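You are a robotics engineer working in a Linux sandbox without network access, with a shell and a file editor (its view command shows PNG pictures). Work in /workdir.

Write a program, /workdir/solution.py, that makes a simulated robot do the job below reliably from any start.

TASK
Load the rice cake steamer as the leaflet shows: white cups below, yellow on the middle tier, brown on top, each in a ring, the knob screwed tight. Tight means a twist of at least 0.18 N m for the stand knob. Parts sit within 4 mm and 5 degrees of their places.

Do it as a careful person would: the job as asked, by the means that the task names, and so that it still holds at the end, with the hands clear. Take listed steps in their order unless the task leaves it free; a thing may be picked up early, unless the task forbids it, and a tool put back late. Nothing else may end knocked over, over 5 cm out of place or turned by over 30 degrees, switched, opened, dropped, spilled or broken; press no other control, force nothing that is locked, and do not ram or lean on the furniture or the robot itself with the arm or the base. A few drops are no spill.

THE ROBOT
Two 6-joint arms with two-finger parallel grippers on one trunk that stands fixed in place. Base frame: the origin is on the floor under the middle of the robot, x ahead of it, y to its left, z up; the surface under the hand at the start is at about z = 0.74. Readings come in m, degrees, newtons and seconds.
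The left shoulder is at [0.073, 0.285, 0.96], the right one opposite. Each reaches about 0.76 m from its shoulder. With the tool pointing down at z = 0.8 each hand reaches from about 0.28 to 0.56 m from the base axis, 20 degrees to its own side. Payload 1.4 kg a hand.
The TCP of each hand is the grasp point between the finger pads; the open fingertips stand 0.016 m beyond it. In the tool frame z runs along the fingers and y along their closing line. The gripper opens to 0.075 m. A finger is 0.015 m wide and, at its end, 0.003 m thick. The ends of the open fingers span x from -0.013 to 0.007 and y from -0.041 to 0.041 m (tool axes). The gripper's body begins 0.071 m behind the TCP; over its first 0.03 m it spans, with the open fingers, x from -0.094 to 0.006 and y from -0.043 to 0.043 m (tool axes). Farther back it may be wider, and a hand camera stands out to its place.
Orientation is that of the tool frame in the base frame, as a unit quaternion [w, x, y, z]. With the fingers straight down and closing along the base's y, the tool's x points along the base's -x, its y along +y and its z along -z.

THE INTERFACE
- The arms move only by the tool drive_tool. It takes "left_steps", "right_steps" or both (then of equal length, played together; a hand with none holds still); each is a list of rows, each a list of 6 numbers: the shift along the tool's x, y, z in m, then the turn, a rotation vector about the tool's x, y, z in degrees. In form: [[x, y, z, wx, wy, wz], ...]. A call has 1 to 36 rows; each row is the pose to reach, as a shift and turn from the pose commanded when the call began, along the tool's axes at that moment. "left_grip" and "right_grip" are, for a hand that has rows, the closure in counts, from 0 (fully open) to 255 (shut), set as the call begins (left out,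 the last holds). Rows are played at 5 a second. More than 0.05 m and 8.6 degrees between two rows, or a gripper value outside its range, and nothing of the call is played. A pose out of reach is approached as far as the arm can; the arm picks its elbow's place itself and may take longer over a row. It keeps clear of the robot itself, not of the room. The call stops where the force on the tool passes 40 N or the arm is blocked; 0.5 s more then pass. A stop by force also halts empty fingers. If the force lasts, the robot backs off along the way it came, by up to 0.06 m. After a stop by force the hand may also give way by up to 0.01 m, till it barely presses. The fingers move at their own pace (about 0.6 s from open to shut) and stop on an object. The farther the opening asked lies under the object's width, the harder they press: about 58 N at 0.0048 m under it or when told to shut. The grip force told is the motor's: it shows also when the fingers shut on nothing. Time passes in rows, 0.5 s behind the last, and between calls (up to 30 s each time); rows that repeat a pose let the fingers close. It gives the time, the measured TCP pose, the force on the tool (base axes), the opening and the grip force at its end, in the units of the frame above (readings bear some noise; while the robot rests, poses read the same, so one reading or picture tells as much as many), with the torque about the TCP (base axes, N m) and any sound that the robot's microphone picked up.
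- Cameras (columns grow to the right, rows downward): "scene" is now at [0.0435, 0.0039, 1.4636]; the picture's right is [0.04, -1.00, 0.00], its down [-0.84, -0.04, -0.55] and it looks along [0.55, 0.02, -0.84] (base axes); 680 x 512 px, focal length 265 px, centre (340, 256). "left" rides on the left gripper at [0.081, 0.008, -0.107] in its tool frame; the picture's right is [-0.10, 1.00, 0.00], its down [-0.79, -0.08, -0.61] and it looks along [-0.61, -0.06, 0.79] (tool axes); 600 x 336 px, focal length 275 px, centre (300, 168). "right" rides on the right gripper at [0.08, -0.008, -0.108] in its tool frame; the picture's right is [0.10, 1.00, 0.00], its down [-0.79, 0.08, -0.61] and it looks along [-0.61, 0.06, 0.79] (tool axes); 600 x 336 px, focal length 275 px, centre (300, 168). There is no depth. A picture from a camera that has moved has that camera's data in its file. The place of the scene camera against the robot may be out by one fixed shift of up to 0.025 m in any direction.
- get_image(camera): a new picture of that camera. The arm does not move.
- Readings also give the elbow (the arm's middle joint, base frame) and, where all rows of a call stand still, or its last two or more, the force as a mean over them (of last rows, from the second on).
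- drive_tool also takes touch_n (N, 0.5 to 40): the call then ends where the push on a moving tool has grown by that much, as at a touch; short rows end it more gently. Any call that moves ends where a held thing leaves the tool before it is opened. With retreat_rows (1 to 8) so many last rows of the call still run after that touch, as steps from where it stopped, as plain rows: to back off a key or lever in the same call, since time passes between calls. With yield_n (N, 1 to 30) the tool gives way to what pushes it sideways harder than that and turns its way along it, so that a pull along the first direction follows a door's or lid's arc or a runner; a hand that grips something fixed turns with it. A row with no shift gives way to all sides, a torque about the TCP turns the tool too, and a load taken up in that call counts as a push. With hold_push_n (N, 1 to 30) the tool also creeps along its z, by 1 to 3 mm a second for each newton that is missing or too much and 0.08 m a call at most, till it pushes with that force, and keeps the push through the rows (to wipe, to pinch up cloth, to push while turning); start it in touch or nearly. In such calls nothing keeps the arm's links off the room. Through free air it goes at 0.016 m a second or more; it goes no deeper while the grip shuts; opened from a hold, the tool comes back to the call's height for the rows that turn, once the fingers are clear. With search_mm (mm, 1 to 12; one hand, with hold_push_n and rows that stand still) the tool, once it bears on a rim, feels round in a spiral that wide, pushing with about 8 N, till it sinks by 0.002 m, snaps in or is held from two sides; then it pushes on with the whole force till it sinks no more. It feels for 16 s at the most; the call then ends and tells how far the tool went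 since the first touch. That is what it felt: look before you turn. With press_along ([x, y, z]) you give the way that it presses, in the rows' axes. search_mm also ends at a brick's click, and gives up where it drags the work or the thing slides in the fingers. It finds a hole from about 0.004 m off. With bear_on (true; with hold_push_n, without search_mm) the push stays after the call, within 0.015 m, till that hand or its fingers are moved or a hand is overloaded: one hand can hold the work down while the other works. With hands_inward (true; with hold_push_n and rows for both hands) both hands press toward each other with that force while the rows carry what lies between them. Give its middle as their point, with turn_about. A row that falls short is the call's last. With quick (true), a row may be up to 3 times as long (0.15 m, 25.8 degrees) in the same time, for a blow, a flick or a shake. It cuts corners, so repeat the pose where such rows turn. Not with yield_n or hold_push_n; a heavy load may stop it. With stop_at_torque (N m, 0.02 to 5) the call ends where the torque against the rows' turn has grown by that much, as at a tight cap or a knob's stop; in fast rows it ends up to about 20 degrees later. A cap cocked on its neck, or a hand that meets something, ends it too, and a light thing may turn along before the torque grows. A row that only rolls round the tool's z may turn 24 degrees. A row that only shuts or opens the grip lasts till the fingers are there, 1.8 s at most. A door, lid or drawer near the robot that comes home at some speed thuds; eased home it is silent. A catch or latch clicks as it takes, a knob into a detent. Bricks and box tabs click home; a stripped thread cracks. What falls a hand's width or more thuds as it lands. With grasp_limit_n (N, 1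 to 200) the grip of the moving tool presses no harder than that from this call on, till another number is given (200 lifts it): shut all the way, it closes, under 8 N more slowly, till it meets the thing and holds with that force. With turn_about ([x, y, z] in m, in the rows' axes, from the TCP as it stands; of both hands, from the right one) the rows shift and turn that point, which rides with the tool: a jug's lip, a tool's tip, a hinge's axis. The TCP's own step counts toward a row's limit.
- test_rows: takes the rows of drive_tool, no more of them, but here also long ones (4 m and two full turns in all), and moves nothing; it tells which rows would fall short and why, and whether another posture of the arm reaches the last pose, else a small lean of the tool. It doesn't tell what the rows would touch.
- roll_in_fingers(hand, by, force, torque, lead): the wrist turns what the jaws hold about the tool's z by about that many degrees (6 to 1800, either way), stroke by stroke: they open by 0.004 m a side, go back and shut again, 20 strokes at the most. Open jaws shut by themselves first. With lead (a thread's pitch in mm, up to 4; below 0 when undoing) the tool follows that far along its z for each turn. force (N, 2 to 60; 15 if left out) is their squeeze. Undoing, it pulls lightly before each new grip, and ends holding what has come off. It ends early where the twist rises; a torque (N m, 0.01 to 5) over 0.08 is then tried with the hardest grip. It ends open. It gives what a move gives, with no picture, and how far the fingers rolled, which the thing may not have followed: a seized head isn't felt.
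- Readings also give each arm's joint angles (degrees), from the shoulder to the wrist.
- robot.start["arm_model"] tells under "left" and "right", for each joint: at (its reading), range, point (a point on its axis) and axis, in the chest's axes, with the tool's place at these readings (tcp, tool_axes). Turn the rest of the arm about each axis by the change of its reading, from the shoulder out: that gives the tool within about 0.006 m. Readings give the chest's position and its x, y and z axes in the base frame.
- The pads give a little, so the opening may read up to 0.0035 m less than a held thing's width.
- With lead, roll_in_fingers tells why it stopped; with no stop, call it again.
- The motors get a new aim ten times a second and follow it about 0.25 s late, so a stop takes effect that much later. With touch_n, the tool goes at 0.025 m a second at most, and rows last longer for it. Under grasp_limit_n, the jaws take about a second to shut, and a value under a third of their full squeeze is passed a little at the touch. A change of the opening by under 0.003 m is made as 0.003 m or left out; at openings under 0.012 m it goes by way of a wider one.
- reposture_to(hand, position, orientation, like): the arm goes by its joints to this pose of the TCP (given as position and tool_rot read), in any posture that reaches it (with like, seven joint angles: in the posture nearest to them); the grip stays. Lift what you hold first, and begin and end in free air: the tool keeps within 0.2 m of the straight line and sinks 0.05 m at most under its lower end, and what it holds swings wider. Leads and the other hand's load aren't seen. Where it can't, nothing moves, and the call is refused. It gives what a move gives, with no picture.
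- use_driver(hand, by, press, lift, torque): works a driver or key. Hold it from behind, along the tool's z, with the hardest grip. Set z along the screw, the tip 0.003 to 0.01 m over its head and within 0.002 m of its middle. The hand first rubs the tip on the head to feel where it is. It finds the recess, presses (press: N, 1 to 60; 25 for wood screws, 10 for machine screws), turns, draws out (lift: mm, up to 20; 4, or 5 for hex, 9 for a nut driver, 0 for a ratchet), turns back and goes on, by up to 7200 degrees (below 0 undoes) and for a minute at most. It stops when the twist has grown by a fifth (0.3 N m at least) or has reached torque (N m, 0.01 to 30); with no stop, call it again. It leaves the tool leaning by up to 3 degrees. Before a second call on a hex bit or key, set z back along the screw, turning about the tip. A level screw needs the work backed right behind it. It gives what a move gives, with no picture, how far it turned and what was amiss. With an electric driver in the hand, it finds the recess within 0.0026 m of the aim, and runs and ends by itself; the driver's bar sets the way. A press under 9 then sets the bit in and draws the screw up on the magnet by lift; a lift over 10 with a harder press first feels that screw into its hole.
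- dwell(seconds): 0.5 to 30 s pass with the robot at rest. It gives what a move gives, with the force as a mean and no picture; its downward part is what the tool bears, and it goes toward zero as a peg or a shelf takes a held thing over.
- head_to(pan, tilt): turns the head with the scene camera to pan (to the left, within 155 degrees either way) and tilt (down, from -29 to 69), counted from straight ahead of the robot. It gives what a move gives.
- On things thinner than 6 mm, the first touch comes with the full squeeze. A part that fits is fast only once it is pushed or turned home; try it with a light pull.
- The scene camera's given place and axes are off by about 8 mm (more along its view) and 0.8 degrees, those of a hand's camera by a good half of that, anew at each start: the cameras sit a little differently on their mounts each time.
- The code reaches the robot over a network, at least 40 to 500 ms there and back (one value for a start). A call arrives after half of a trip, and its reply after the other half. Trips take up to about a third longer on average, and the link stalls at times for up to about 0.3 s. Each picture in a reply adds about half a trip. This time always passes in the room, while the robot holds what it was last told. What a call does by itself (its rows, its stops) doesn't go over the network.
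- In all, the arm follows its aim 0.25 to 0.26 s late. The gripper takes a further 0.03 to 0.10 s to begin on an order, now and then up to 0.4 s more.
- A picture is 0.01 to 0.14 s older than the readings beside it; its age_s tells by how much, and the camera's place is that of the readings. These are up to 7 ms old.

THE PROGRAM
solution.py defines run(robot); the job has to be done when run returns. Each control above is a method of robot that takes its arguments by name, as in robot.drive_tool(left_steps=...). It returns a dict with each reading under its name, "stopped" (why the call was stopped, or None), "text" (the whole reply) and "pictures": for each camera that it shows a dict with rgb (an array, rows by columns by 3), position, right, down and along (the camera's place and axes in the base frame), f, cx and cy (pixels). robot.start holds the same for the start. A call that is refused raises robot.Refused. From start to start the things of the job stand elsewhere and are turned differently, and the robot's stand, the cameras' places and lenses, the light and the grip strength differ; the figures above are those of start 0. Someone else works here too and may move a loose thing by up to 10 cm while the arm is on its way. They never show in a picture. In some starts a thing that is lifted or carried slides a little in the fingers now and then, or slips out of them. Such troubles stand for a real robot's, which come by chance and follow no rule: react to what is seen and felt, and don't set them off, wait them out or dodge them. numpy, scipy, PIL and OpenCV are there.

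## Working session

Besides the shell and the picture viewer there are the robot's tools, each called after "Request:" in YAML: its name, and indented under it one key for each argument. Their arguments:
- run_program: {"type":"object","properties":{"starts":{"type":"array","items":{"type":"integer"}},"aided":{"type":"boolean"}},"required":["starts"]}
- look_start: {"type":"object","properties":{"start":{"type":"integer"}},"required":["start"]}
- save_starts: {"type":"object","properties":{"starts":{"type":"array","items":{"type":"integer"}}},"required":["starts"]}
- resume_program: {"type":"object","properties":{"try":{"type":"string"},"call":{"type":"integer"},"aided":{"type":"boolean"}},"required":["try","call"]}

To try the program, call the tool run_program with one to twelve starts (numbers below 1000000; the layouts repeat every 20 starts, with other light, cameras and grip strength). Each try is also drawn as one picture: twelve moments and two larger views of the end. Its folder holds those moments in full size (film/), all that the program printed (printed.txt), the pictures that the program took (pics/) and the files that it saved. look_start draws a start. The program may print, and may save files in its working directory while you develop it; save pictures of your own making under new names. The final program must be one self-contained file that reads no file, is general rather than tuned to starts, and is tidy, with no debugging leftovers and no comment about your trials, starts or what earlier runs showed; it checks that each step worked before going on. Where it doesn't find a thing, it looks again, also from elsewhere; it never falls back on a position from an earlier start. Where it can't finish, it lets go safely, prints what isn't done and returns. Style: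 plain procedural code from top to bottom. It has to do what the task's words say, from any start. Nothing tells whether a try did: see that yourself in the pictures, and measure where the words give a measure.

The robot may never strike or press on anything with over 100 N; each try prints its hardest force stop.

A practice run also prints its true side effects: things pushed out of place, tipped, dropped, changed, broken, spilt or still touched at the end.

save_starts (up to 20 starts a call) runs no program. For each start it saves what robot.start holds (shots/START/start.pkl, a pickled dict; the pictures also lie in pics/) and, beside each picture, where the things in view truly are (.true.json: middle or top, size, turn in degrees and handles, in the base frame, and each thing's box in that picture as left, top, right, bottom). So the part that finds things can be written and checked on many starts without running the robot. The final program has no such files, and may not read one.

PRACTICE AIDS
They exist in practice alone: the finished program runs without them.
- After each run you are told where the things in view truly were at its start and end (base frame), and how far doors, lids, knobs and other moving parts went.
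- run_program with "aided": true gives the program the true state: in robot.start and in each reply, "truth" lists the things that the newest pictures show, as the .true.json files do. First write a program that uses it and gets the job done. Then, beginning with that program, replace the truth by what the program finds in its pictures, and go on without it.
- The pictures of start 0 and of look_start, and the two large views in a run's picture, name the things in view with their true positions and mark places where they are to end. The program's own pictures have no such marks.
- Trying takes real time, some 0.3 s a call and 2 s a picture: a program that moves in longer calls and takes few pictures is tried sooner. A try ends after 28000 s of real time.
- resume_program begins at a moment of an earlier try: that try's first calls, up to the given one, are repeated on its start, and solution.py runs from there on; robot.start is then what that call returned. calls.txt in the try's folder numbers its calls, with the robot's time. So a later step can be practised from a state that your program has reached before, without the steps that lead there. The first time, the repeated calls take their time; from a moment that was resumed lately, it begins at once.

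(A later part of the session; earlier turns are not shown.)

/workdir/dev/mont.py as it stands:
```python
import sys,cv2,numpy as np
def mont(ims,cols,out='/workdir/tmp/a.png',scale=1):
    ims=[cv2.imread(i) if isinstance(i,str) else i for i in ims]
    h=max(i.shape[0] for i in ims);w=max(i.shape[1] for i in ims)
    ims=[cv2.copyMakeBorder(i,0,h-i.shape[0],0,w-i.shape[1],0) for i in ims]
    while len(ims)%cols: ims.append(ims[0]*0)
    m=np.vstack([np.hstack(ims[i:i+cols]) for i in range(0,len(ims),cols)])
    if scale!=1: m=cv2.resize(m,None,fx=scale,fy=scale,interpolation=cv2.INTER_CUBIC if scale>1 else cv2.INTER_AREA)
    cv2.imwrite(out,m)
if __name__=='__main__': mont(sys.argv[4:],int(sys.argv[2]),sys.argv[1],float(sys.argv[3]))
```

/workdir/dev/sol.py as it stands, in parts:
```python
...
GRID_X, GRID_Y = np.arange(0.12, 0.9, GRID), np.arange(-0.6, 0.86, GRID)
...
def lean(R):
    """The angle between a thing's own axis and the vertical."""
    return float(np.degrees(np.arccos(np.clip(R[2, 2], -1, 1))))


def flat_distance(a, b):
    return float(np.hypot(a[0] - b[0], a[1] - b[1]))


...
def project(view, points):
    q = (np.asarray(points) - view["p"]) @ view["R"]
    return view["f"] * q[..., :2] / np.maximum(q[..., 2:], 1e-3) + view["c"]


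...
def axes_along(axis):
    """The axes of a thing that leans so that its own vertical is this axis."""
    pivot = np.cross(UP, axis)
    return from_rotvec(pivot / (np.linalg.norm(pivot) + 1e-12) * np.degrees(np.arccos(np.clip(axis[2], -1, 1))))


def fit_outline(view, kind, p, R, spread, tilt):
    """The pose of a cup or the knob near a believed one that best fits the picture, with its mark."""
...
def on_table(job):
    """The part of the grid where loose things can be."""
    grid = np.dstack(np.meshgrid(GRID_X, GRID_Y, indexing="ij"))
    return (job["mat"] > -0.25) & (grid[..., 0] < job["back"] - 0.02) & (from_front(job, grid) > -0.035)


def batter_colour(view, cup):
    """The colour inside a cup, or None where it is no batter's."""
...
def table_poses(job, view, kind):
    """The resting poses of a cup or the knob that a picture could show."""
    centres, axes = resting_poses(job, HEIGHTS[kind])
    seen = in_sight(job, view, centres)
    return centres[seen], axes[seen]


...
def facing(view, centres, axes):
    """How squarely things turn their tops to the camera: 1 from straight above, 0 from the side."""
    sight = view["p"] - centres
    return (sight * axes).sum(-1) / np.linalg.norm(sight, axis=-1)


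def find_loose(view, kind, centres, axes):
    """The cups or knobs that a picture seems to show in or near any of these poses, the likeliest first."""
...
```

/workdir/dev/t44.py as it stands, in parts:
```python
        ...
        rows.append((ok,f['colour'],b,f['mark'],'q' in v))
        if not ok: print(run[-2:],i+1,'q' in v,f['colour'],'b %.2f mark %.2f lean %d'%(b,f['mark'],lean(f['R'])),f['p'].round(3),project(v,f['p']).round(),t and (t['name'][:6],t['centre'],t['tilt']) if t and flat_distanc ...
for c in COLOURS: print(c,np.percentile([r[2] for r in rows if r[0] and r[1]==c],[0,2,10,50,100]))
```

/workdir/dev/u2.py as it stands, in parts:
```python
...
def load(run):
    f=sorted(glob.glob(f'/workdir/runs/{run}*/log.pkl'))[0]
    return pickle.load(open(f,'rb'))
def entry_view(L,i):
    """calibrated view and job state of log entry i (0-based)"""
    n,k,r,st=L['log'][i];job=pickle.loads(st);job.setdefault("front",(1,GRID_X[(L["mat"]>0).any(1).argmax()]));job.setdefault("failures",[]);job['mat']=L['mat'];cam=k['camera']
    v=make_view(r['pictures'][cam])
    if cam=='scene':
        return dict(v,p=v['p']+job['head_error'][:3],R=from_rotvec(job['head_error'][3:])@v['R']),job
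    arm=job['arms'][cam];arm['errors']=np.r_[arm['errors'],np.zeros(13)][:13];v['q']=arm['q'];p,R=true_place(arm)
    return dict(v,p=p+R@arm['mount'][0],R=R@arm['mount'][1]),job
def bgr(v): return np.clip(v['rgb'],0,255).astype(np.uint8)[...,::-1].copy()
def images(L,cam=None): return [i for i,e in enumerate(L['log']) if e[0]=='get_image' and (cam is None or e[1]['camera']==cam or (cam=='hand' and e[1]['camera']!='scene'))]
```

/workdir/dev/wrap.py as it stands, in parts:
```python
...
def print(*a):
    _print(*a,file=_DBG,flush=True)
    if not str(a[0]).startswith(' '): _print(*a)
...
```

```bash
cd /workdir; cat parts/75_tiers.py parts/80_knob.py parts/90_run.py; cat dev/spy1.py dev/spy2.py dev/cap.py dev/wrap.py build.sh
```

```text
# ---------------------------------------------------------------- the tiers

def post_tip(job):
    return np.r_[job["top"]["p"][:2], POST_TOP]


def askew(job, R):
    """By how much a tier's rings are turned against those of the top plate."""
    return wrap(bearing((job["top"]["R"].T @ R)[:, 0]), 90)


def plan_tier(job):
    """(arm, tier, angles to take it, angles to leave it), with its rings over those below where that can be done."""
    seat, options = job["top"]["p"] + UP * (TIER_PITCH + GRIP_HEIGHTS["tier"]), []
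    for arm in job["arms"].values():
        leaves, leave_marks = grip_table(job, arm, seat, 0.04, lift=POST_TOP + 0.058 - seat[2])
        for tier in loose(job, "tier"):
            takes, take_marks = grip_table(job, arm, grip_place(tier), OPENINGS["tier"], tier)
            turned = wrap(askew(job, tier["R"]) + leaves[0, None, :, 3] - takes[0, :, None, 3], 90)
            marks = np.minimum(take_marks[:, :, None], leave_marks[:, None, :]) * np.where(abs(turned) <= 3.75, 1, 0.2)
            tilt, first, last = np.unravel_index(marks.argmax(), marks.shape)
            options.append((marks.max(), (arm, tier, takes[tilt, first, 3:], leaves[tilt, last, 3:])))
    mark, plan = max(options, key=lambda option: option[0], default=(0, None))
    return plan if mark > 0 else None


def feel_for_post(job, arm, angles, depth):
    """Lower the held tier or knob onto the post's tip, place after place, till the tip is in its bore."""
    kind, tip = arm["held"]["kind"], post_tip(job)
    if not travel(job, arm, raised(pose_at(tip, angles, foot_of(arm)), 0.022)):
        return False
    for offset in np.vstack([np.zeros((2, 3)), circle(0.0027, 0, 6)]):
        view = look(job, arm)
        if not holding(job, arm) or not see_held(arm, view):
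            return False
        if kind == "tier":
            angles = angles - [np.clip(askew(job, axes_of(np.r_[tip, angles]) @ arm["held"]["R"]), -6, 6), 0, 0]
        elif not see_top(job, view) or flat_distance(post_tip(job), tip) > 0.01:
            return False
        foot, tip = foot_of(arm), post_tip(job)
        pose = upright_pose(job, arm, foot, tip + offset, angles, 0.04)
        if lean(axes_of(pose) @ arm["held"]["R"]) > 5:
            return False
        straight(job, arm, swung_up(arm, pose, 0.009), stride=0.006)
        if trim(job, arm, foot, tip + offset, 0.0008, True):
            sink(job, arm, foot, tip[2] - depth)
            if holding(job, arm) and see_held(arm, look(job, arm)):
                p, R = held_place(arm)
                if p[2] - HEIGHTS[kind] < tip[2] - 0.6 * depth and lean(R) < 6:
                    return True
        straight(job, arm, raised(pose, 0.018))
    return False


def put_on_post(job, arm, angles, depth):
    """Bring the held tier or knob onto the post, looking for the stand again where that fails."""
    relative = angles[0] - bearing(job["top"]["p"] - SHOULDER[arm["hand"]])
    for _ in range(3):
        if feel_for_post(job, arm, angles, depth):
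            return True
        if not holding(job, arm) or not find_stand(job, arm) or not holding(job, arm):
            break
        angles = np.r_[bearing(job["top"]["p"] - SHOULDER[arm["hand"]]) + relative, angles[1:]]
    put_aside(job, arm)
    return False


def slide_down(job, arm):
    """Lower the held tier along the post till it rests on the sleeve below, let it go and look at it."""
    seat, foot = job["top"]["p"] + UP * SLEEVE_H, foot_of(arm)
    angles = upright_pose(job, arm, foot, seat, true_pose(arm)[3:], 0.04)[3:]
    for z in np.linspace(POST_TOP - 0.01, seat[2], 4)[1:]:
        straight(job, arm, pose_at(np.r_[seat[:2], z], angles, foot), stride=0.006)
    sink(job, arm, foot, seat[2] - 0.002)
    yaw = bearing(held_place(arm)[1][:, 0])
    let_go(job, arm, OPENINGS["tier"])
    job.update(top={"p": job["top"]["p"] + UP * TIER_PITCH, "R": turn(2, yaw)}, level=job["level"] + 1, filled=[])
    rise(job, arm)
    return see_top(job, look(job, arm)) or find_stand(job, arm)


def add_tier(job):
    """Put a tier on the post, over the cups that are there."""
    for _ in range(8):
        if job["stale"]:
            survey(job)
        plan = plan_tier(job)
        if plan is None:
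            job["stale"] = True
            continue
        arm, tier, first, last = plan
        if take(job, arm, tier, first) and put_on_post(job, arm, last, 0.009):
            return slide_down(job, arm)
    return False


# ---------------------------------------------------------------- the knob

def knob_grip(job, turned):
    """Where the knob is gripped on the post after it has been turned by some angle."""
    foot = max(POST_TOP - KNOB_LEAD_IN - THREAD_PITCH * turned / 360, job["top"]["p"][2] + SLEEVE_H)
    return standing_grip("knob", np.r_[job["top"]["p"][:2], foot])


def plan_stroke(job, arm):
    """The hand's angles at the start and at the end of the best clockwise stroke, or None."""
    poses, marks = grip_table(job, arm, knob_grip(job, 0), OPENINGS["knob"], lift=0.008)
    strokes = []
    for row, fit in zip(poses, (marks > 0.4) & (abs(HEADINGS) <= 70)):
        labels, count = ndimage.label(fit)
        strokes += [row[labels == label][[-1, 0], 3:] for label in range(1, count + 1)]
    strokes = [(first, last) for first, last in strokes if first[0] - last[0] > 40]
    return max(strokes, key=lambda stroke: stroke[0][0] - stroke[1][0] - abs(stroke[0][1] - 12), default=None)


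def swing(job, arm, point, angles, step=7.0, **options):
    """Turn the hand about its grip point, which is to stay at a given point, to these angles."""
    start = true_pose(arm)[3:]
    end = np.r_[start[0] + wrap(angles[0] - start[0]), angles[1:]]
    path = pose_at(point, eased(start, end, int(np.linalg.norm(end - start) / step + 2.5)))
    return follow(job, arm, joints_for(arm, path), **options)


def press(job, arm, force):
    """Change smoothly to pressing the held knob down with this force."""
    before, arm["held"]["press"] = arm["aim"], force
    drive(job, arm, list(np.linspace(before, slack(arm), 5)) + [slack(arm)])


def tighten(job, arm, first, last):
    """Bear down on the knob so that the stand cannot spin, and turn it in small steps. Gives the twist reached."""
    press(job, arm, TWIST_PRESS)
    p, R = true_place(arm)
    point, twists = np.r_[job["top"]["p"][:2], (p + R @ GRIP_POINT)[2]], [0, 0]
    for heading in np.arange(first[0] - 4, max(last[0], first[0] - 42), -3.0):
        swing(job, arm, point, np.r_[heading, first[1:]])
        twists.append(arm["reply"][arm["hand"] + "_torque"][2])
        if min(twists[-2:]) > TWIST_AIM:
            break
    press(job, arm, 0)
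    return np.median(twists[-3:])


def screw_down(job, arm):
    """Turn the knob on the post, stroke by stroke, till it is tight. Gives the twist reached."""
    stroke, turned, twist, snug = plan_stroke(job, arm), 0.0, 0.0, False
    for _ in range(0 if stroke is None else 70):
        let_go(job, arm, OPENINGS["knob"])
        if not arm["aim_known"]:
            reset_aim(job, arm)
        point = knob_grip(job, turned)
        swing(job, arm, point, stroke[0])
        drive(job, arm, [slack(arm)])
        grip(job, arm, 200)
        if abs(arm["opening"] - WIDTHS["knob"]) > 0.004:
            break
        hold(arm, {"kind": "knob", "p": point - UP * GRIP_HEIGHTS["knob"], "R": np.eye(3), "press": 4})
        if snug:
            twist = tighten(job, arm, *stroke)
            snug = twist > TWIST_ENOUGH / 2
        else:
            snug = not swing(job, arm, point, stroke[1], 6.0, stop_at_torque=0.15)
        turned += wrap(stroke[0][0] - true_pose(arm)[3])
        if twist > TWIST_ENOUGH or turned > 3600:
            break
    let_go(job, arm, OPENINGS["knob"])
    if stroke is not None:
        swing(job, arm, knob_grip(job, turned), (stroke[0] + stroke[1]) / 2)
    job["clutter"] = [(*job["top"]["p"][:2], KNOB_R, knob_grip(job, turned)[2] - GRIP_HEIGHTS["knob"])]
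    rise(job, arm)
    return twist


def knob_is_home(job):
    """Whether a close picture shows the knob upright and down on the top sleeve."""
    for heading in (0, 50, -50):
        view = look_at(job, post_tip(job), 0.17, heading, 20)
        if view is not None and see_top(job, view):
            top = job["top"]["p"] + UP * (SLEEVE_H + KNOB_H)
            knob = fit_outline(view, "knob", top + UP * 0.002, np.eye(3), [0.001, 0.001, 0.004], 3)
            if knob["mark"] > FAIR and np.linalg.norm(knob["p"] - top) < 0.004:
                return True
    return False


def fit_knob(job):
    """Put the knob on the post and screw it tight."""
    for _ in range(5):
        fetched = fetch(job, "knob", None, lambda job: {"post": post_tip(job)})
        if fetched is None:
            return False
        arm, _, angles = fetched
        if put_on_post(job, arm, angles, 0.007):
            return screw_down(job, arm) > TWIST_ENOUGH and knob_is_home(job)
    return False


# ---------------------------------------------------------------- the job

def new_job(robot):
    return {"robot": robot, "arms": {hand: new_arm(robot.start, hand) for hand in HANDS}, "head_error": np.zeros(6),
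            "top": {"p": np.array([2.0, 0.0, MAT_Z]), "R": np.eye(3)}, "level": 0, "filled": [], "things": [],
            "stale": True, "surveys": 0, "failures": [], "clutter": [(0.4, 0.0, 1.0, 0.93)], "back": np.full(len(GRID_Y), 0.6),
            "front": (1, 0.2), "wall": -0.62, "doubt": 0.035}


def find_steamer(job):
    """Find the stand and the tiers, with the head turned another way at each attempt."""
    for pan, tilt in ((15, 58), (8, 55), (22, 60), (15, 52)):
        take_readings(job, job["robot"].head_to(pan=pan, tilt=tilt))
        if calibrate(job):
            return True
    return False


def run(robot):
    job = new_job(robot)
    steps = [("finding the stand and the tiers", find_steamer), ("the white cups", fill_rings),
             ("the middle tier", add_tier), ("the yellow cups", fill_rings),
             ("the top tier", add_tier), ("the brown cups", fill_rings), ("the knob", fit_knob)]
    try:
        while steps and steps[0][1](job):
            steps.pop(0)
    except robot.Refused as refusal:
        print("The robot refused a move:", refusal)
    for arm in job["arms"].values():
        put_aside(job, arm)
        park(job, arm)
    print("Not done: " + ", ".join(name for name, _ in steps) if steps else "The steamer is loaded and its knob is tight.")
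_spy('adjust',lambda a,k,r:'n=%d max=%.1f med=%.1f'%(len(r),r.max(),np.median(r)))
_spy('travel',lambda a,k,r:None if r else 'FAILED %s'%a[2])
def _mm(x): return (np.asarray(x)*1000).round(1)
_spy('survey',lambda a,k,r:'%s n=%d missing %s'%(r,len(a[0]['things']),missing(a[0])))
_spy('plan_move',lambda a,k,r:'%s'%(r and '%s %s %s take %s leave %s ring %s'%(r[0]['hand'],r[1].get('colour') or 'knob',r[1]['p'].round(3),r[2][:2].round(),r[3][:2].round(),r[4])))
_spy('plan_tier',lambda a,k,r:'%s'%(r and '%s %s take %s leave %s'%(r[0]['hand'],r[1]['p'].round(3),r[2][:2].round(),r[3][:2].round())))
for _n in ('plan_stroke','tighten','screw_down','knob_is_home','find_stand','feel_for_post','slide_down','fill_rings','calibrate'): _spy(_n,lambda a,k,r:'%s'%(r,))
def _wrapn(name,before,show):
    f=globals()[name]
    def g(*a,**k):
        b=before(*a,**k);r=f(*a,**k);s=show(b,a,r)
        if s is not None: print('  [%d] %s %s'%(len(_LOG),name,s))
        return r
    globals()[name]=g
_wrapn('trim',lambda job,arm,p,t,tol,s=False:(len(_LOG),landing(arm,p,arm['q'],t[2] if s else None)-t,point_slopes(arm,p,arm['q'])[0][2]-t[2]),
       lambda b,a,r:'%s n=%d from %s z %.1f to %s'%(r,len(_LOG)-b[0],_mm(b[1][:2]),1000*b[2],_mm(landing(a[1],a[2],a[1]['q'],a[3][2] if len(a)>5 else None)-a[3])[:2]))
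_wrapn('sink',lambda job,arm,p,z,*a:(len(_LOG),landing(arm,p,arm['q'],z)),lambda b,a,r:'n=%d off %s'%(len(_LOG)-b[0],_mm(r-b[1])))
_wrapn('see_top',lambda job,*a:dict(job['top']),lambda b,a,r:'%s %s %.1f'%(r,_mm(a[0]['top']['p']-b['p']),bearing((b['R'].T@a[0]['top']['R'])[:,0])))
_FIT=[]
_spy('fit_outline',lambda a,k,r:_FIT.append(r))
_spy('find_plate',lambda a,k,r:_FIT.append(dict(r,mark=r['holes']) if r else dict(p=a[1],R=np.eye(3),mark=0)))
_wrapn('see_again',lambda v,t,*s,**k:t['p'].copy(),lambda b,a,r:'%s %s %.2f %s lean %.1f'%('held' if len(a)>3 else '',r,_FIT[-1]['mark'],_mm(_FIT[-1]['p']-b),lean(_FIT[-1]['R'])))
_spy('straight',lambda a,k,r:None if r and np.linalg.norm(true_pose(a[1])[:3]-a[2][:3])<0.006 else '%s off %s room %.1f'%(r,_mm(true_pose(a[1])[:3]-a[2][:3]),joint_room(a[1],true_pose(a[1]))))
_spy('check_ring',lambda a,k,r:'%s %.2f %s lean %.1f'%(r,_FIT[-1]['mark'],_mm(_FIT[-1]['p']-ring_place(a[0],a[2])-UP*CUP_H),lean(_FIT[-1]['R'])))
for _n in ('take','put_in_ring'): _spy(_n,lambda a,k,r:None if r else 'FAILED')
_spy('notice',lambda a,k,r:'fresh %s missing %s'%([(t.get('colour'),t['p'].round(3)[:2]) for t in a[0]['things'][-1:]],missing(a[0])) if r else None)
_spy('find_fallen',lambda a,k,r:r and '%.2f %s dir %.0f lean %.0f'%(r['mark'],middle_of(r).round(3),bearing(r['R'][:,2]),lean(r['R'])))
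_spy('any_grip',lambda a,k,r:'%s %s lean %.0f -> %s %.2f'%(a[1]['hand'],a[2]['p'].round(3),lean(a[2]['R']),r[0].round(),r[1]))
_wrapn('set_down',lambda job,arm,spot,ang:lean(axes_of(np.r_[0,0,0,ang])@arm['held']['R']),lambda b,a,r:'%s %s lean %.0f'%(a[2].round(3),a[3].round(),b))
_CAP=2600
_tr0=take_readings
def take_readings(job,reply):
    _tr0(job,reply)
    if reply['time_s']>_CAP: raise SystemError('time cap')
def _stepsave(name):
    f=globals()[name]
    def g(job):
        print(' STEP %s t=%.0f call %d'%(name,job['arms']['left']['reply']['time_s'],len(_LOG)))
        _pk.dump({**{k:v for k,v in job.items() if k!='robot'},'arms':{h:dict(a,reply={k:v for k,v in a['reply'].items() if k!='pictures'}) for h,a in job['arms'].items()}},open('state_%d.pkl'%len(_LOG),'wb'))
        return f(job)
    globals()[name]=g
for _n in ('fill_rings','add_tier','fit_knob'): _stepsave(_n)

# ======================= development wrapper =======================
import pickle as _pk, time as _tm, types as _ty, traceback as _tb
_LOG=[]
_print=print
_DBG=open('debug.txt','w')
def print(*a):
    _print(*a,file=_DBG,flush=True)
    if not str(a[0]).startswith(' '): _print(*a)
_main=run
def _spy(name,show):
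    f=globals()[name]
    def g(*a,**k):
        t=_tm.process_time();r=f(*a,**k);s=show(a,k,r)
        if s is not None: print('  [%d] %s %s (%.1fs)'%(len(_LOG),name,s,_tm.process_time()-t))
        return r
    globals()[name]=g
def _state(job):
    d={k:v for k,v in job.items() if k not in('robot','mat')}
    d['arms']={h:{k:v for k,v in a.items() if k!='reply'} for h,a in job['arms'].items()}
    return _pk.dumps(d)
_JOB=[]
_nj=new_job
def new_job(robot):
    _JOB.append(_nj(robot));return _JOB[-1]
def _proxy(robot):
    P=_ty.SimpleNamespace(start=robot.start,Refused=robot.Refused)
    def mk(n):
        def f(**k):
            r=getattr(robot,n)(**k)
            _LOG.append((n,k,r,_state(_JOB[-1]) if _JOB and n=='get_image' else None))
            if n!='get_image':
                x=[l for l in r['text'].split('\n') if not l.startswith(('left_','right_','time_s','chest','head pan')) and 'joints allow' not in l]
                if x or r['stopped']: print('  [%d] %s'%(len(_LOG),n),r['stopped'],x)
            return r
        return f
    for n in ('drive_tool','get_image','reposture_to','head_to','dwell','test_rows','roll_in_fingers'): setattr(P,n,mk(n))
    return P
np.set_printoptions(precision=4,suppress=True,linewidth=170)
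def run(robot):
    try: (globals().get('dev_main') or _main)(_proxy(robot))
    except Exception: print(_tb.format_exc()[-900:])
    finally: _pk.dump(dict(start=robot.start,log=_LOG,end=_state(_JOB[-1]) if _JOB else None,mat=_JOB[-1].get('mat') if _JOB else None),open('log.pkl','wb'))
def _save(job,name='state.pkl'):
    d={k:v for k,v in job.items() if k!='robot'}
    d['arms']={h:dict(a,reply={k:v for k,v in a['reply'].items() if k!='pictures'}) for h,a in job['arms'].items()}
    _pk.dump(d,open('state_%d.pkl'%len(_LOG),'wb'));print('saved at call',len(_LOG))
def _restore(robot,path):
    job=_pk.load(open(path,'rb'));job['robot']=robot;_JOB.append(job);return job
#!/bin/bash
# build.sh [dev files...] : with arguments, appends the development wrapper
cd /workdir; cat parts/*.py > dev/sol.py
if [ $# -gt 0 ]; then cat dev/sol.py dev/wrap.py "$@" > solution.py; else cp dev/sol.py solution.py; fi
python3 -c "import ast;ast.parse(open('/workdir/solution.py').read())"
```

```bash
cd /workdir; ls runs/034_start75; grep -v 'trim True\|sink\|see_top True\|straight True\|see_again.*True\|check_ring True' runs/034_start75/debug.txt | tail -60
```

```text
calls.txt
debug.txt
film
film.png
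log.pkl
pics
printed.txt
solution.py
state_277.pkl
state_310.pkl
state_40.pkl
state_476.pkl
state_509.pkl
  [40] adjust n=24 max=2.5 med=0.9 (3.0s)
  [40] calibrate True (7.1s)
 STEP fill_rings t=83 call 40
  [41] notice fresh [(None, array([0.378, 0.184]))] missing ['brown'] (4.7s)
  [133] survey False n=14 missing ['brown'] (42.3s)
  [133] plan_move left white [0.35  0.084 0.778] take [-37.  25.] leave [-67.  25.] ring 3 (0.5s)
  [153] plan_move right white [ 0.402 -0.247  0.778] take [ 9. 35.] leave [53. 35.] ring 2 (0.3s)
  [183] plan_move right white [ 0.59  -0.24   0.778] take [ 6. 25.] leave [38. 25.] ring None (0.2s)
  [198] set_down [ 0.408 -0.024  0.75 ] [38. 25.  0.] lean 2
  [198] plan_move left white [ 0.404 -0.025  0.778] take [-81.   0.] leave [86.  0.] ring 1 (0.3s)
  [226] plan_move right white [ 0.591 -0.165  0.778] take [14. 25.] leave [38. 25.] ring None (0.1s)
  [242] set_down [ 0.408 -0.024  0.75 ] [38. 25.  0.] lean 2
  [242] plan_move left white [ 0.405 -0.026  0.778] take [-88.   0.] leave [90.  0.] ring 0 (0.1s)
  [277] fill_rings True (57.3s)
 STEP add_tier t=634 call 277
  [277] plan_tier left [0.555 0.263 0.753] take [101. -30.] leave [ 84. -30.] (0.1s)
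  [298] feel_for_post True (0.6s)
  [310] slide_down True (0.1s)
 STEP fill_rings t=696 call 310
  [310] plan_move right yellow [ 0.492 -0.168  0.778] take [17. 20.] leave [38. 20.] ring 2 (0.3s)
  [332] plan_move right yellow [ 0.577 -0.333  0.778] take [-4. 20.] leave [38. 20.] ring None (0.3s)
  [348] set_down [ 0.408 -0.024  0.75 ] [38. 20.  0.] lean 2
  [348] plan_move left yellow [ 0.405 -0.024  0.778] take [ 9. 25.] leave [-44.  25.] ring 3 (0.3s)
  [383] plan_move right yellow [ 0.484 -0.265  0.778] take [-40.  35.] leave [ 7. 35.] ring 1 (0.1s)
  [406] see_top False [0. 0. 0.] 0.0
  [406] plan_move right yellow [ 0.498 -0.327  0.778] take [-3. 15.] leave [38. 15.] ring None (0.2s)
  [420] set_down [ 0.408 -0.024  0.75 ] [38. 15.  0.] lean 1
  [420] plan_move left yellow [ 0.405 -0.026  0.778] take [-126.  -15.] leave [ 90. -15.] ring 0 (0.1s)
  [455] put_in_ring FAILED (3.0s)
  [470] check_ring None 0.66 [-0.5  1.1  0.1] lean 1.9 (0.1s)
  [476] fill_rings True (16.0s)
 STEP add_tier t=1041 call 476
  [476] plan_tier left [0.4   0.392 0.753] take [15. 25.] leave [-21.  25.] (0.0s)
  [496] feel_for_post True (0.3s)
  [509] slide_down True (0.1s)
 STEP fill_rings t=1101 call 509
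  [509] plan_move left brown [ 0.4   -0.166  0.778] take [-54.  30.] leave [-29.  30.] ring 3 (0.1s)
  [537] plan_move right brown [ 0.404 -0.33   0.778] take [-5. 25.] leave [38. 25.] ring 2 (0.1s)
  [562] put_in_ring FAILED (0.5s)
  [576] put_in_ring FAILED (0.4s)
  [581] set_down [ 0.408 -0.024  0.75 ] [38. 25.  0.] lean 1
  [581] plan_move left brown [ 0.404 -0.027  0.778] take [39. 25.] leave [ 7. 25.] ring 0 (0.1s)
  [607] plan_move right brown [ 0.517 -0.09   0.778] take [70. 25.] leave [ 8. 25.] ring 2 (0.1s)
  [629] plan_move None (0.0s)
  [632] notice fresh [(None, array([0.377, 0.184]))] missing ['brown'] (3.2s)
  [688] find_fallen 0.41 [0.301 0.051 0.754] dir 180 lean 82 (1.0s)
  [688] survey True n=2 missing [] (29.6s)
  [688] any_grip left [0.287 0.051 0.756] lean 82 -> [-0.  2. -0.] 0.03 (0.0s)
  [688] any_grip right [0.287 0.051 0.756] lean 82 -> [180. -12.   0.] 0.03 (0.0s)
  [694] see_again  False 0.28 [3.3 3.1 0.4] lean 72.3
  [694] find_fallen 0.42 [ 0.306 -0.1    0.759] dir -180 lean 72 (1.0s)
  [694] take FAILED (1.4s)
  [697] notice fresh [(None, array([0.378, 0.184]))] missing ['brown'] (3.7s)
  [812] survey False n=1 missing ['brown'] (68.0s)
  [812] plan_move None (0.0s)
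  [814] notice fresh [(None, array([0.377, 0.184]))] missing ['brown'] (3.8s)
  [912] survey False n=1 missing ['brown'] (65.8s)
  [912] plan_move None (0.0s)
  [912] fill_rings False (172.4s)
Not done: the brown cups, the knob
```

```bash
cd /workdir; for d in runs/034_start*; do echo $d $(grep -h 'tighten\|screw_down\|knob_is_home' $d/debug.txt | sed 's/^ *//' | tr '\n' ';'); done; cat dev/u2.py; cat dev/truthlib.py | head -60
```

```text
runs/034_start68 [680] tighten 0.5 (0.0s);[683] screw_down 0.5 (0.7s);[686] knob_is_home True (0.2s);
runs/034_start69 [458] tighten 0.04 (0.1s);[588] tighten 0.48 (0.1s);[591] screw_down 0.48 (0.8s);[596] knob_is_home True (0.2s);
runs/034_start70 [759] tighten 0.5 (0.1s);[762] screw_down 0.5 (0.8s);[765] knob_is_home True (0.2s);
runs/034_start71 [568] tighten 0.47 (0.0s);[571] screw_down 0.47 (0.7s);[574] knob_is_home True (0.1s);
runs/034_start72 [607] tighten 0.46 (0.1s);[610] screw_down 0.46 (0.7s);[613] knob_is_home True (0.2s);
runs/034_start73 [596] tighten 0.06 (0.1s);[642] tighten 0.05 (0.1s);[681] tighten 0.06 (0.1s);[706] tighten 0.06 (0.1s);[731] tighten 0.07 (0.1s);[756] tighten 0.07 (0.1s);[790] tighten 0.47 (0.1s);[793] screw_down 0.47 (1.5s);[796] knob_is_home True (0.2s);
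runs/034_start74 [650] tighten 0.45 (0.0s);[653] screw_down 0.45 (0.7s);[656] knob_is_home True (0.1s);
runs/034_start75
runs/034_start76 [710] tighten 0.49 (0.0s);[713] screw_down 0.49 (0.8s);[717] knob_is_home True (0.2s);
runs/034_start77 [693] tighten 0.08 (0.1s);[718] tighten 0.08 (0.1s);[743] tighten 0.06 (0.1s);[775] tighten 0.06 (0.1s);[807] tighten 0.05 (0.1s);[839] tighten 0.06 (0.1s);[864] tighten 0.04 (0.1s);[889] tighten 0.05 (0.1s);[914] tighten 0.07 (0.1s);[939] tighten 0.05 (0.1s);[964] tighten 0.05 (0.1s);[989] tighten 0.05 (0.1s);[1014] tighten 0.05 (0.1s);[1039] tighten 0.05 (0.1s);[1071] tighten 0.03 (0.1s);[1098] tighten 0.47 (0.0s);[1101] screw_down 0.47 (2.6s);[1104] knob_is_home True (0.1s);
runs/034_start78 [600] tighten 0.06 (0.1s);[646] tighten 0.04 (0.1s);[678] tighten 0.06 (0.1s);[703] tighten 0.05 (0.1s);[728] tighten 0.05 (0.1s);[753] tighten 0.05 (0.1s);[778] tighten 0.05 (0.1s);[803] tighten 0.04 (0.1s);[842] tighten 0.07 (0.1s);[874] tighten 0.03 (0.1s);[899] tighten 0.05 (0.1s);[938] tighten 0.04 (0.1s);[963] tighten 0.05 (0.1s);[988] tighten 0.06 (0.1s);[1013] tighten 0.06 (0.1s);[1038] tighten 0.06 (0.1s);[1059] tighten 0.47 (0.1s);[1062] screw_down 0.47 (2.9s);[1065] knob_is_home True (0.1s);
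runs/034_start79 [661] tighten 0.08 (0.1s);[700] tighten 0.02 (0.1s);[788] tighten 0.06 (0.1s);[810] tighten 0.47 (0.1s);[813] screw_down 0.47 (1.2s);[823] knob_is_home True (0.5s);
import sys,pickle,glob,json,cv2,numpy as np
sys.path.insert(0,'/workdir/dev')
from mont import mont
from sol import *
np.set_printoptions(precision=4,suppress=True,linewidth=170)
def load(run):
    f=sorted(glob.glob(f'/workdir/runs/{run}*/log.pkl'))[0]
    return pickle.load(open(f,'rb'))
def entry_view(L,i):
    """calibrated view and job state of log entry i (0-based)"""
    n,k,r,st=L['log'][i];job=pickle.loads(st);job.setdefault("front",(1,GRID_X[(L["mat"]>0).any(1).argmax()]));job.setdefault("failures",[]);job['mat']=L['mat'];cam=k['camera']
    v=make_view(r['pictures'][cam])
    if cam=='scene':
        return dict(v,p=v['p']+job['head_error'][:3],R=from_rotvec(job['head_error'][3:])@v['R']),job
    arm=job['arms'][cam];arm['errors']=np.r_[arm['errors'],np.zeros(13)][:13];v['q']=arm['q'];p,R=true_place(arm)
    return dict(v,p=p+R@arm['mount'][0],R=R@arm['mount'][1]),job
def bgr(v): return np.clip(v['rgb'],0,255).astype(np.uint8)[...,::-1].copy()
def images(L,cam=None): return [i for i,e in enumerate(L['log']) if e[0]=='get_image' and (cam is None or e[1]['camera']==cam or (cam=='hand' and e[1]['camera']!='scene'))]

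def _truth(robot):
    T={}
    for e in [robot.start]+[e[2] for e in _LOG]:
        for t in e.get('truth',[]): T[(t['name'],round(t['centre'][0],2),round(t['centre'][1],2))]=t
    return list(T.values())
def _things_from_truth(job,T):
    A=[];B=[]
    for t in T:
        if 'steamer' in t['name']:
            c=np.array(t['centre']);pl=min([job['top']]+job['things'][:2],key=lambda p:flat_distance(p['p'],c))
            A.append(c[0]+1j*c[1]);B.append(pl['p'][0]+1j*pl['p'][1])
    A,B=np.array(A),np.array(B);r=((A-A.mean()).conj()*(B-B.mean())).sum();r/=abs(r)
    print('gauge rot %.2f shift %s resid %s'%(np.angle(r,deg=True),np.round(1000*(B-A).mean(),1),(abs(B.mean()+r*(A-A.mean())-B)*1000).round(1)))
    job['gauge']=(A.mean(),B.mean(),r)
    for t in T:
        c=np.array(t['centre']);w=B.mean()+r*(c[0]+1j*c[1]-A.mean());n=t['name']
        if 'cup' in n: job['things'].append(dict(kind='cup',colour=n.split()[0],p=np.array([w.real,w.imag,c[2]+0.014]),R=np.eye(3),tilt=t.get('tilt',0)))
        if 'knob' in n: job['things'].append(dict(kind='knob',p=np.array([w.real,w.imag,c[2]+0.0125]),R=np.eye(3)))
def _setup(robot):
    job=new_job(robot)
    for arm in job["arms"].values(): park(job,arm)
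    take_readings(job,robot.head_to(pan=15,tilt=58))
    print('calibrated',calibrate(job))
    _things_from_truth(job,_truth(robot))
    return job
def _g(job,c):
    a,b,r=job['gauge'];w=b+r*(c[0]+1j*c[1]-a);return np.array([w.real,w.imag,c[2]])
def _now(job,name,near):
    T=[e[2]['truth'] for e in _LOG if 'truth' in e[2]][-1]
    T=[t for t in T if name in t['name']]
    if not T: return np.full(3,np.nan),-1
    t=min(T,key=lambda t:np.linalg.norm(_g(job,t['centre'])-near))
    return _g(job,t['centre']),t.get('tilt',0)
```

```bash
cd /workdir/dev; cat > t50.py <<'E'
from u2 import *
L=load('034_start75')
idx=images(L,'scene');print(idx)
v,job=entry_view(L,idx[1])
T=L['log'][idx[1]][2]['truth']
for t in T: print(t['name'],np.round(t['centre'],3),t.get('tilt'),t.get('box'))
im=cv2.resize(bgr(v),None,fx=2.2,fy=2.2,interpolation=cv2.INTER_CUBIC)
cv2.imwrite('/workdir/tmp/a.png',im)
job['things']=[t for t in job['things'] if t['kind']=='tier']
for c in find_loose(v,'cup',*table_poses(job,v,'cup')): print(c['colour'],c['p'].round(3),round(c['mark'],2),round(lean(c['R'])))
print(job['back'][::20])
i=np.argmin(abs(GRID_X-0.679));j=np.argmin(abs(GRID_Y+0.272));print(job['mat'][i,j],on_table(job)[i,j])
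E
python3 t50.py
```

```text
[5, 40, 631, 696, 813]
steamer stand [0.507 0.059 0.829] 0 None
white batter cup [ 0.402 -0.249  0.764] 0 None
white batter cup [0.35  0.083 0.764] 0 None
white batter cup [ 0.589 -0.163  0.764] 0 None
white batter cup [ 0.592 -0.243  0.764] 0 None
steamer tier [0.556 0.261 0.771] 0 None
yellow batter cup [ 0.577 -0.33   0.764] 0 None
yellow batter cup [ 0.499 -0.326  0.764] 0 None
yellow batter cup [ 0.494 -0.166  0.764] 0 None
yellow batter cup [ 0.484 -0.263  0.764] 0 None
steamer tier [0.402 0.391 0.771] 0 None
brown batter cup [ 0.404 -0.329  0.764] 0 None
brown batter cup [ 0.518 -0.092  0.764] 0 None
brown batter cup [ 0.679 -0.272  0.76 ] 25 None
brown batter cup [ 0.399 -0.169  0.764] 0 None
stand knob [0.378 0.183 0.762] 0 None
white [ 0.402 -0.247  0.778] 0.77 0
yellow [ 0.494 -0.164  0.778] 0.77 0
white [ 0.588 -0.161  0.778] 0.76 0
white [ 0.59  -0.24   0.778] 0.74 1
yellow [ 0.484 -0.26   0.778] 0.74 0
yellow [ 0.5   -0.324  0.778] 0.72 1
yellow [ 0.576 -0.327  0.778] 0.71 0
brown [ 0.516 -0.09   0.778] 0.71 0
white [0.35  0.084 0.778] 0.7 1
brown [ 0.399 -0.169  0.778] 0.67 0
brown [ 0.405 -0.33   0.778] 0.63 0
white [0.312 0.446 0.778] 0.39 0
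brown [ 0.69  -0.272  0.773] 0.31 22
[1.    1.    1.    1.    1.    1.    1.    1.    1.    0.764 0.714 0.714 0.714 0.714 0.716 0.716 0.716 0.716 0.718 0.718 0.718 0.72  0.732 1.    1.    1.    1.    1.
 1.    1.    1.    1.    1.    1.    1.    1.    1.   ]
-0.007930236681498726 True
```

View /workdir/tmp/a.png

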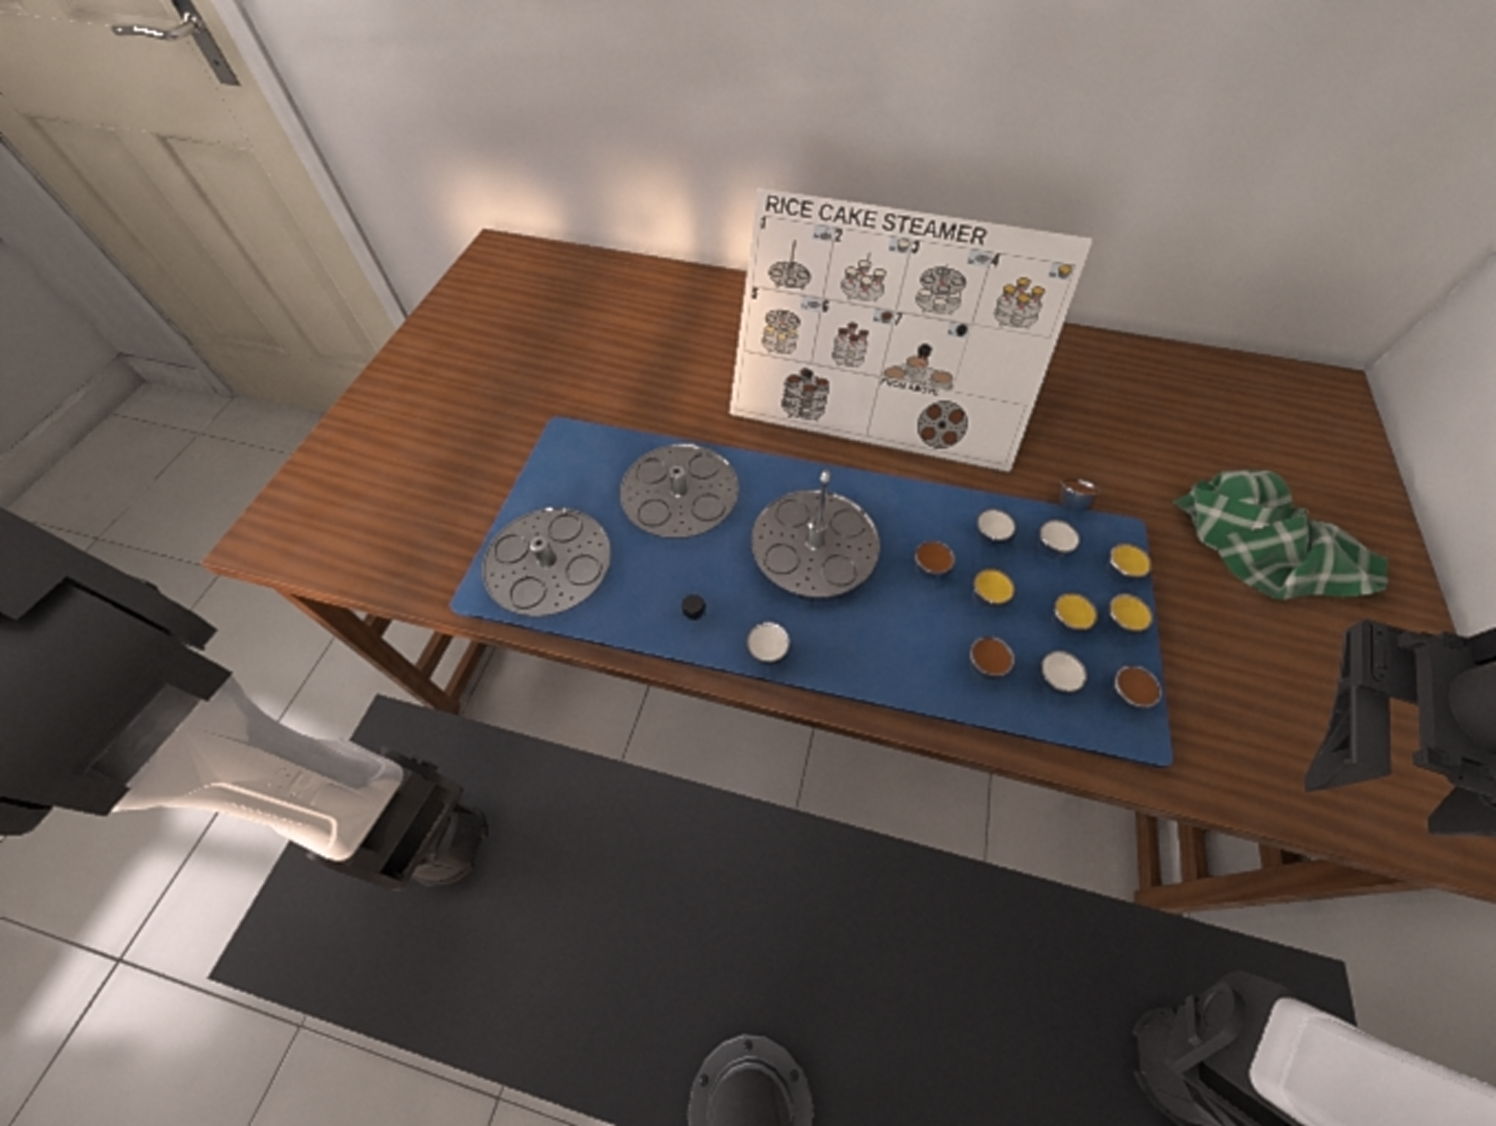

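```bash
cd /workdir/dev; cat > t51.py <<'E'
from u2 import *
L=load('034_start75')
P=np.array([0.687,-0.272,0.773])
crops=[]
for i in images(L,'hand'):
    v,job=entry_view(L,i)
    px=project(v,P);d=np.linalg.norm(v['p']-P)
    if (px>10).all() and (px<[590,326]).all() and d<0.5 and ((P-v['p'])@v['R'])[2]>0:
        ax=np.array([0.42,0,0.906])
        c=fit_outline(v,'cup',P,axes_along(ax),0.004,8)
        f=[(x['colour'],round(x['mark'],2)) for x in find_loose(v,'cup',*table_poses(job,v,'cup')) if flat_distance(x['p'],P)<0.03]
        print(i,L['log'][i][1]['camera'],px.round(),'d %.2f'%d,'facing %.2f'%facing(v,P,ax),'mark %.2f'%c['mark'],c['p'].round(3),round(lean(c['R'])),batter_colour(v,c),f)
        im=cv2.getRectSubPix(bgr(v),(80,80),tuple(px));im=cv2.resize(im,None,fx=2.5,fy=2.5,interpolation=cv2.INTER_CUBIC)
        cv2.putText(im,str(i),(3,14),0,0.5,(0,255,0));crops.append(im)
while len(crops)%7: crops.append(crops[0]*0)
cv2.imwrite('/workdir/tmp/a.png',np.vstack([np.hstack(crops[i:i+7]) for i in range(0,len(crops),7)]))
E
python3 t51.py
```

```text
15 left [ 40. 161.] d 0.50 facing 0.07 mark 0.28 [ 0.687 -0.275  0.774] 31 brown []
43 right [230.  85.] d 0.25 facing 0.05 mark 0.51 [ 0.69  -0.272  0.769] 28 white [('white', np.float32(0.19))]
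49 right [277. 185.] d 0.32 facing 0.09 mark 0.42 [ 0.688 -0.272  0.778] 29 brown [('white', np.float32(0.16))]
55 right [391. 122.] d 0.31 facing 0.06 mark 0.45 [ 0.688 -0.273  0.773] 26 white []
58 right [468. 136.] d 0.28 facing 0.15 mark 0.46 [ 0.687 -0.274  0.773] 23 brown [('brown', np.float32(0.46))]
61 right [192. 275.] d 0.39 facing 0.09 mark 0.40 [ 0.687 -0.273  0.774] 32 None []
78 right [172. 302.] d 0.38 facing 0.19 mark 0.35 [ 0.685 -0.271  0.772] 34 white []
144 left [324. 223.] d 0.47 facing 0.08 mark 0.35 [ 0.686 -0.274  0.776] 34 brown []
152 left [325. 236.] d 0.47 facing 0.07 mark 0.41 [ 0.688 -0.272  0.775] 33 white []
157 right [242. 190.] d 0.42 facing -0.21 mark 0.36 [ 0.697 -0.27   0.767] 44 white []
161 right [240. 219.] d 0.41 facing -0.32 mark 0.46 [ 0.687 -0.269  0.778] 6 white []
185 right [250. 150.] d 0.24 facing 0.08 mark 0.33 [ 0.687 -0.272  0.774] 24 white [('white', np.float32(0.18))]
188 right [239. 201.] d 0.22 facing -0.10 mark 0.29 [ 0.687 -0.273  0.772] 19 white [('white', np.float32(0.26))]
202 left [510. 315.] d 0.47 facing 0.06 mark 0.48 [ 0.689 -0.271  0.774] 25 brown []
229 right [129. 130.] d 0.25 facing 0.08 mark 0.46 [ 0.694 -0.271  0.772] 24 white [('white', np.float32(0.16))]
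232 right [ 97. 180.] d 0.22 facing -0.09 mark 0.56 [ 0.692 -0.272  0.772] 20 white [('white', np.float32(0.18))]
246 left [554. 299.] d 0.46 facing 0.06 mark 0.43 [ 0.689 -0.272  0.773] 30 brown []
313 right [133. 192.] d 0.33 facing -0.04 mark 0.35 [ 0.687 -0.271  0.772] 23 white []
316 right [116. 235.] d 0.31 facing -0.17 mark 0.29 [ 0.694 -0.272  0.773] 15 None []
334 right [368. 186.] d 0.26 facing 0.08 mark 0.26 [ 0.687 -0.273  0.773] 30 None []
337 right [372. 229.] d 0.24 facing -0.08 mark 0.34 [ 0.687 -0.273  0.772] 20 None []
351 left [110. 233.] d 0.49 facing -0.15 mark 0.49 [ 0.693 -0.271  0.774] 17 white []
357 left [ 99. 267.] d 0.48 facing -0.23 mark 0.36 [ 0.688 -0.271  0.769] 43 white []
363 left [241. 204.] d 0.48 facing 0.12 mark 0.13 [ 0.685 -0.272  0.771] 41 None []
371 left [244. 212.] d 0.48 facing 0.09 mark 0.18 [ 0.693 -0.272  0.777] 24 None []
376 left [245. 212.] d 0.48 facing 0.10 mark 0.16 [ 0.695 -0.272  0.775] 30 None []
382 left [245. 208.] d 0.49 facing 0.12 mark 0.30 [ 0.685 -0.272  0.769] 31 white []
388 right [403. 173.] d 0.33 facing -0.14 mark 0.24 [ 0.687 -0.273  0.774] 17 None []
391 right [406. 214.] d 0.32 facing -0.27 mark 0.06 [ 0.687 -0.271  0.774] 25 None []
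408 right [344. 234.] d 0.33 facing -0.01 mark 0.36 [ 0.69  -0.273  0.772] 24 brown []
411 right [348. 271.] d 0.31 facing -0.13 mark 0.39 [ 0.687 -0.273  0.774] 17 white [('white', np.float32(0.28))]
511 left [436. 195.] d 0.43 facing -0.14 mark 0.29 [ 0.687 -0.272  0.776] 15 brown []
518 left [442. 232.] d 0.42 facing -0.24 mark 0.22 [ 0.687 -0.271  0.771] 27 None []
525 left [192. 166.] d 0.49 facing 0.14 mark 0.30 [ 0.688 -0.272  0.772] 28 white []
530 left [196. 155.] d 0.49 facing 0.13 mark 0.36 [ 0.687 -0.273  0.769] 33 white []
536 left [196. 152.] d 0.49 facing 0.15 mark 0.35 [ 0.687 -0.271  0.771] 22 white []
541 right [341. 227.] d 0.42 facing -0.16 mark 0.45 [ 0.688 -0.273  0.774] 16 white []
544 right [342. 258.] d 0.41 facing -0.26 mark 0.43 [ 0.687 -0.273  0.779] 13 brown []
564 right [28. 98.] d 0.48 facing 0.12 mark 0.42 [ 0.696 -0.272  0.773] 31 white []
568 right [ 15. 111.] d 0.47 facing 0.09 mark 0.27 [ 0.687 -0.272  0.776] 31 white []
573 right [ 17. 112.] d 0.47 facing 0.08 mark 0.27 [ 0.687 -0.273  0.776] 30 white []
620 right [29. 97.] d 0.48 facing 0.12 mark 0.41 [ 0.696 -0.273  0.773] 31 white []
628 right [ 22. 122.] d 0.46 facing 0.07 mark 0.47 [ 0.697 -0.272  0.772] 27 white []
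660 right [25. 84.] d 0.36 facing 0.15 mark 0.31 [ 0.689 -0.271  0.771] 24 brown [('brown', np.float32(0.29))]
748 right [408. 293.] d 0.36 facing 0.19 mark 0.47 [ 0.687 -0.264  0.769] 47 None []
759 right [278. 181.] d 0.32 facing 0.11 mark 0.40 [ 0.687 -0.272  0.782] 28 brown [('white', np.float32(0.2))]
778 right [179. 301.] d 0.38 facing 0.19 mark 0.34 [ 0.69  -0.274  0.773] 33 None []
791 right [247.  72.] d 0.23 facing 0.13 mark 0.46 [ 0.687 -0.273  0.773] 24 brown []
795 right [468. 133.] d 0.28 facing 0.15 mark 0.44 [ 0.687 -0.274  0.772] 24 brown [('brown', np.float32(0.43))]
803 right [391. 121.] d 0.31 facing 0.06 mark 0.48 [ 0.688 -0.273  0.773] 26 brown []
884 right [278. 180.] d 0.32 facing 0.10 mark 0.42 [ 0.688 -0.272  0.783] 29 brown [('white', np.float32(0.18))]
892 right [249.  74.] d 0.23 facing 0.13 mark 0.46 [ 0.687 -0.273  0.772] 24 brown []
895 right [408. 295.] d 0.36 facing 0.19 mark 0.30 [ 0.697 -0.272  0.784] 33 None []
902 right [265. 173.] d 0.36 facing 0.06 mark 0.45 [ 0.69  -0.272  0.773] 25 brown []
905 right [407.  57.] d 0.21 facing 0.15 mark 0.43 [ 0.687 -0.274  0.772] 24 brown []
908 right [397. 275.] d 0.40 facing 0.09 mark 0.18 [ 0.688 -0.279  0.776] 17 None []
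```

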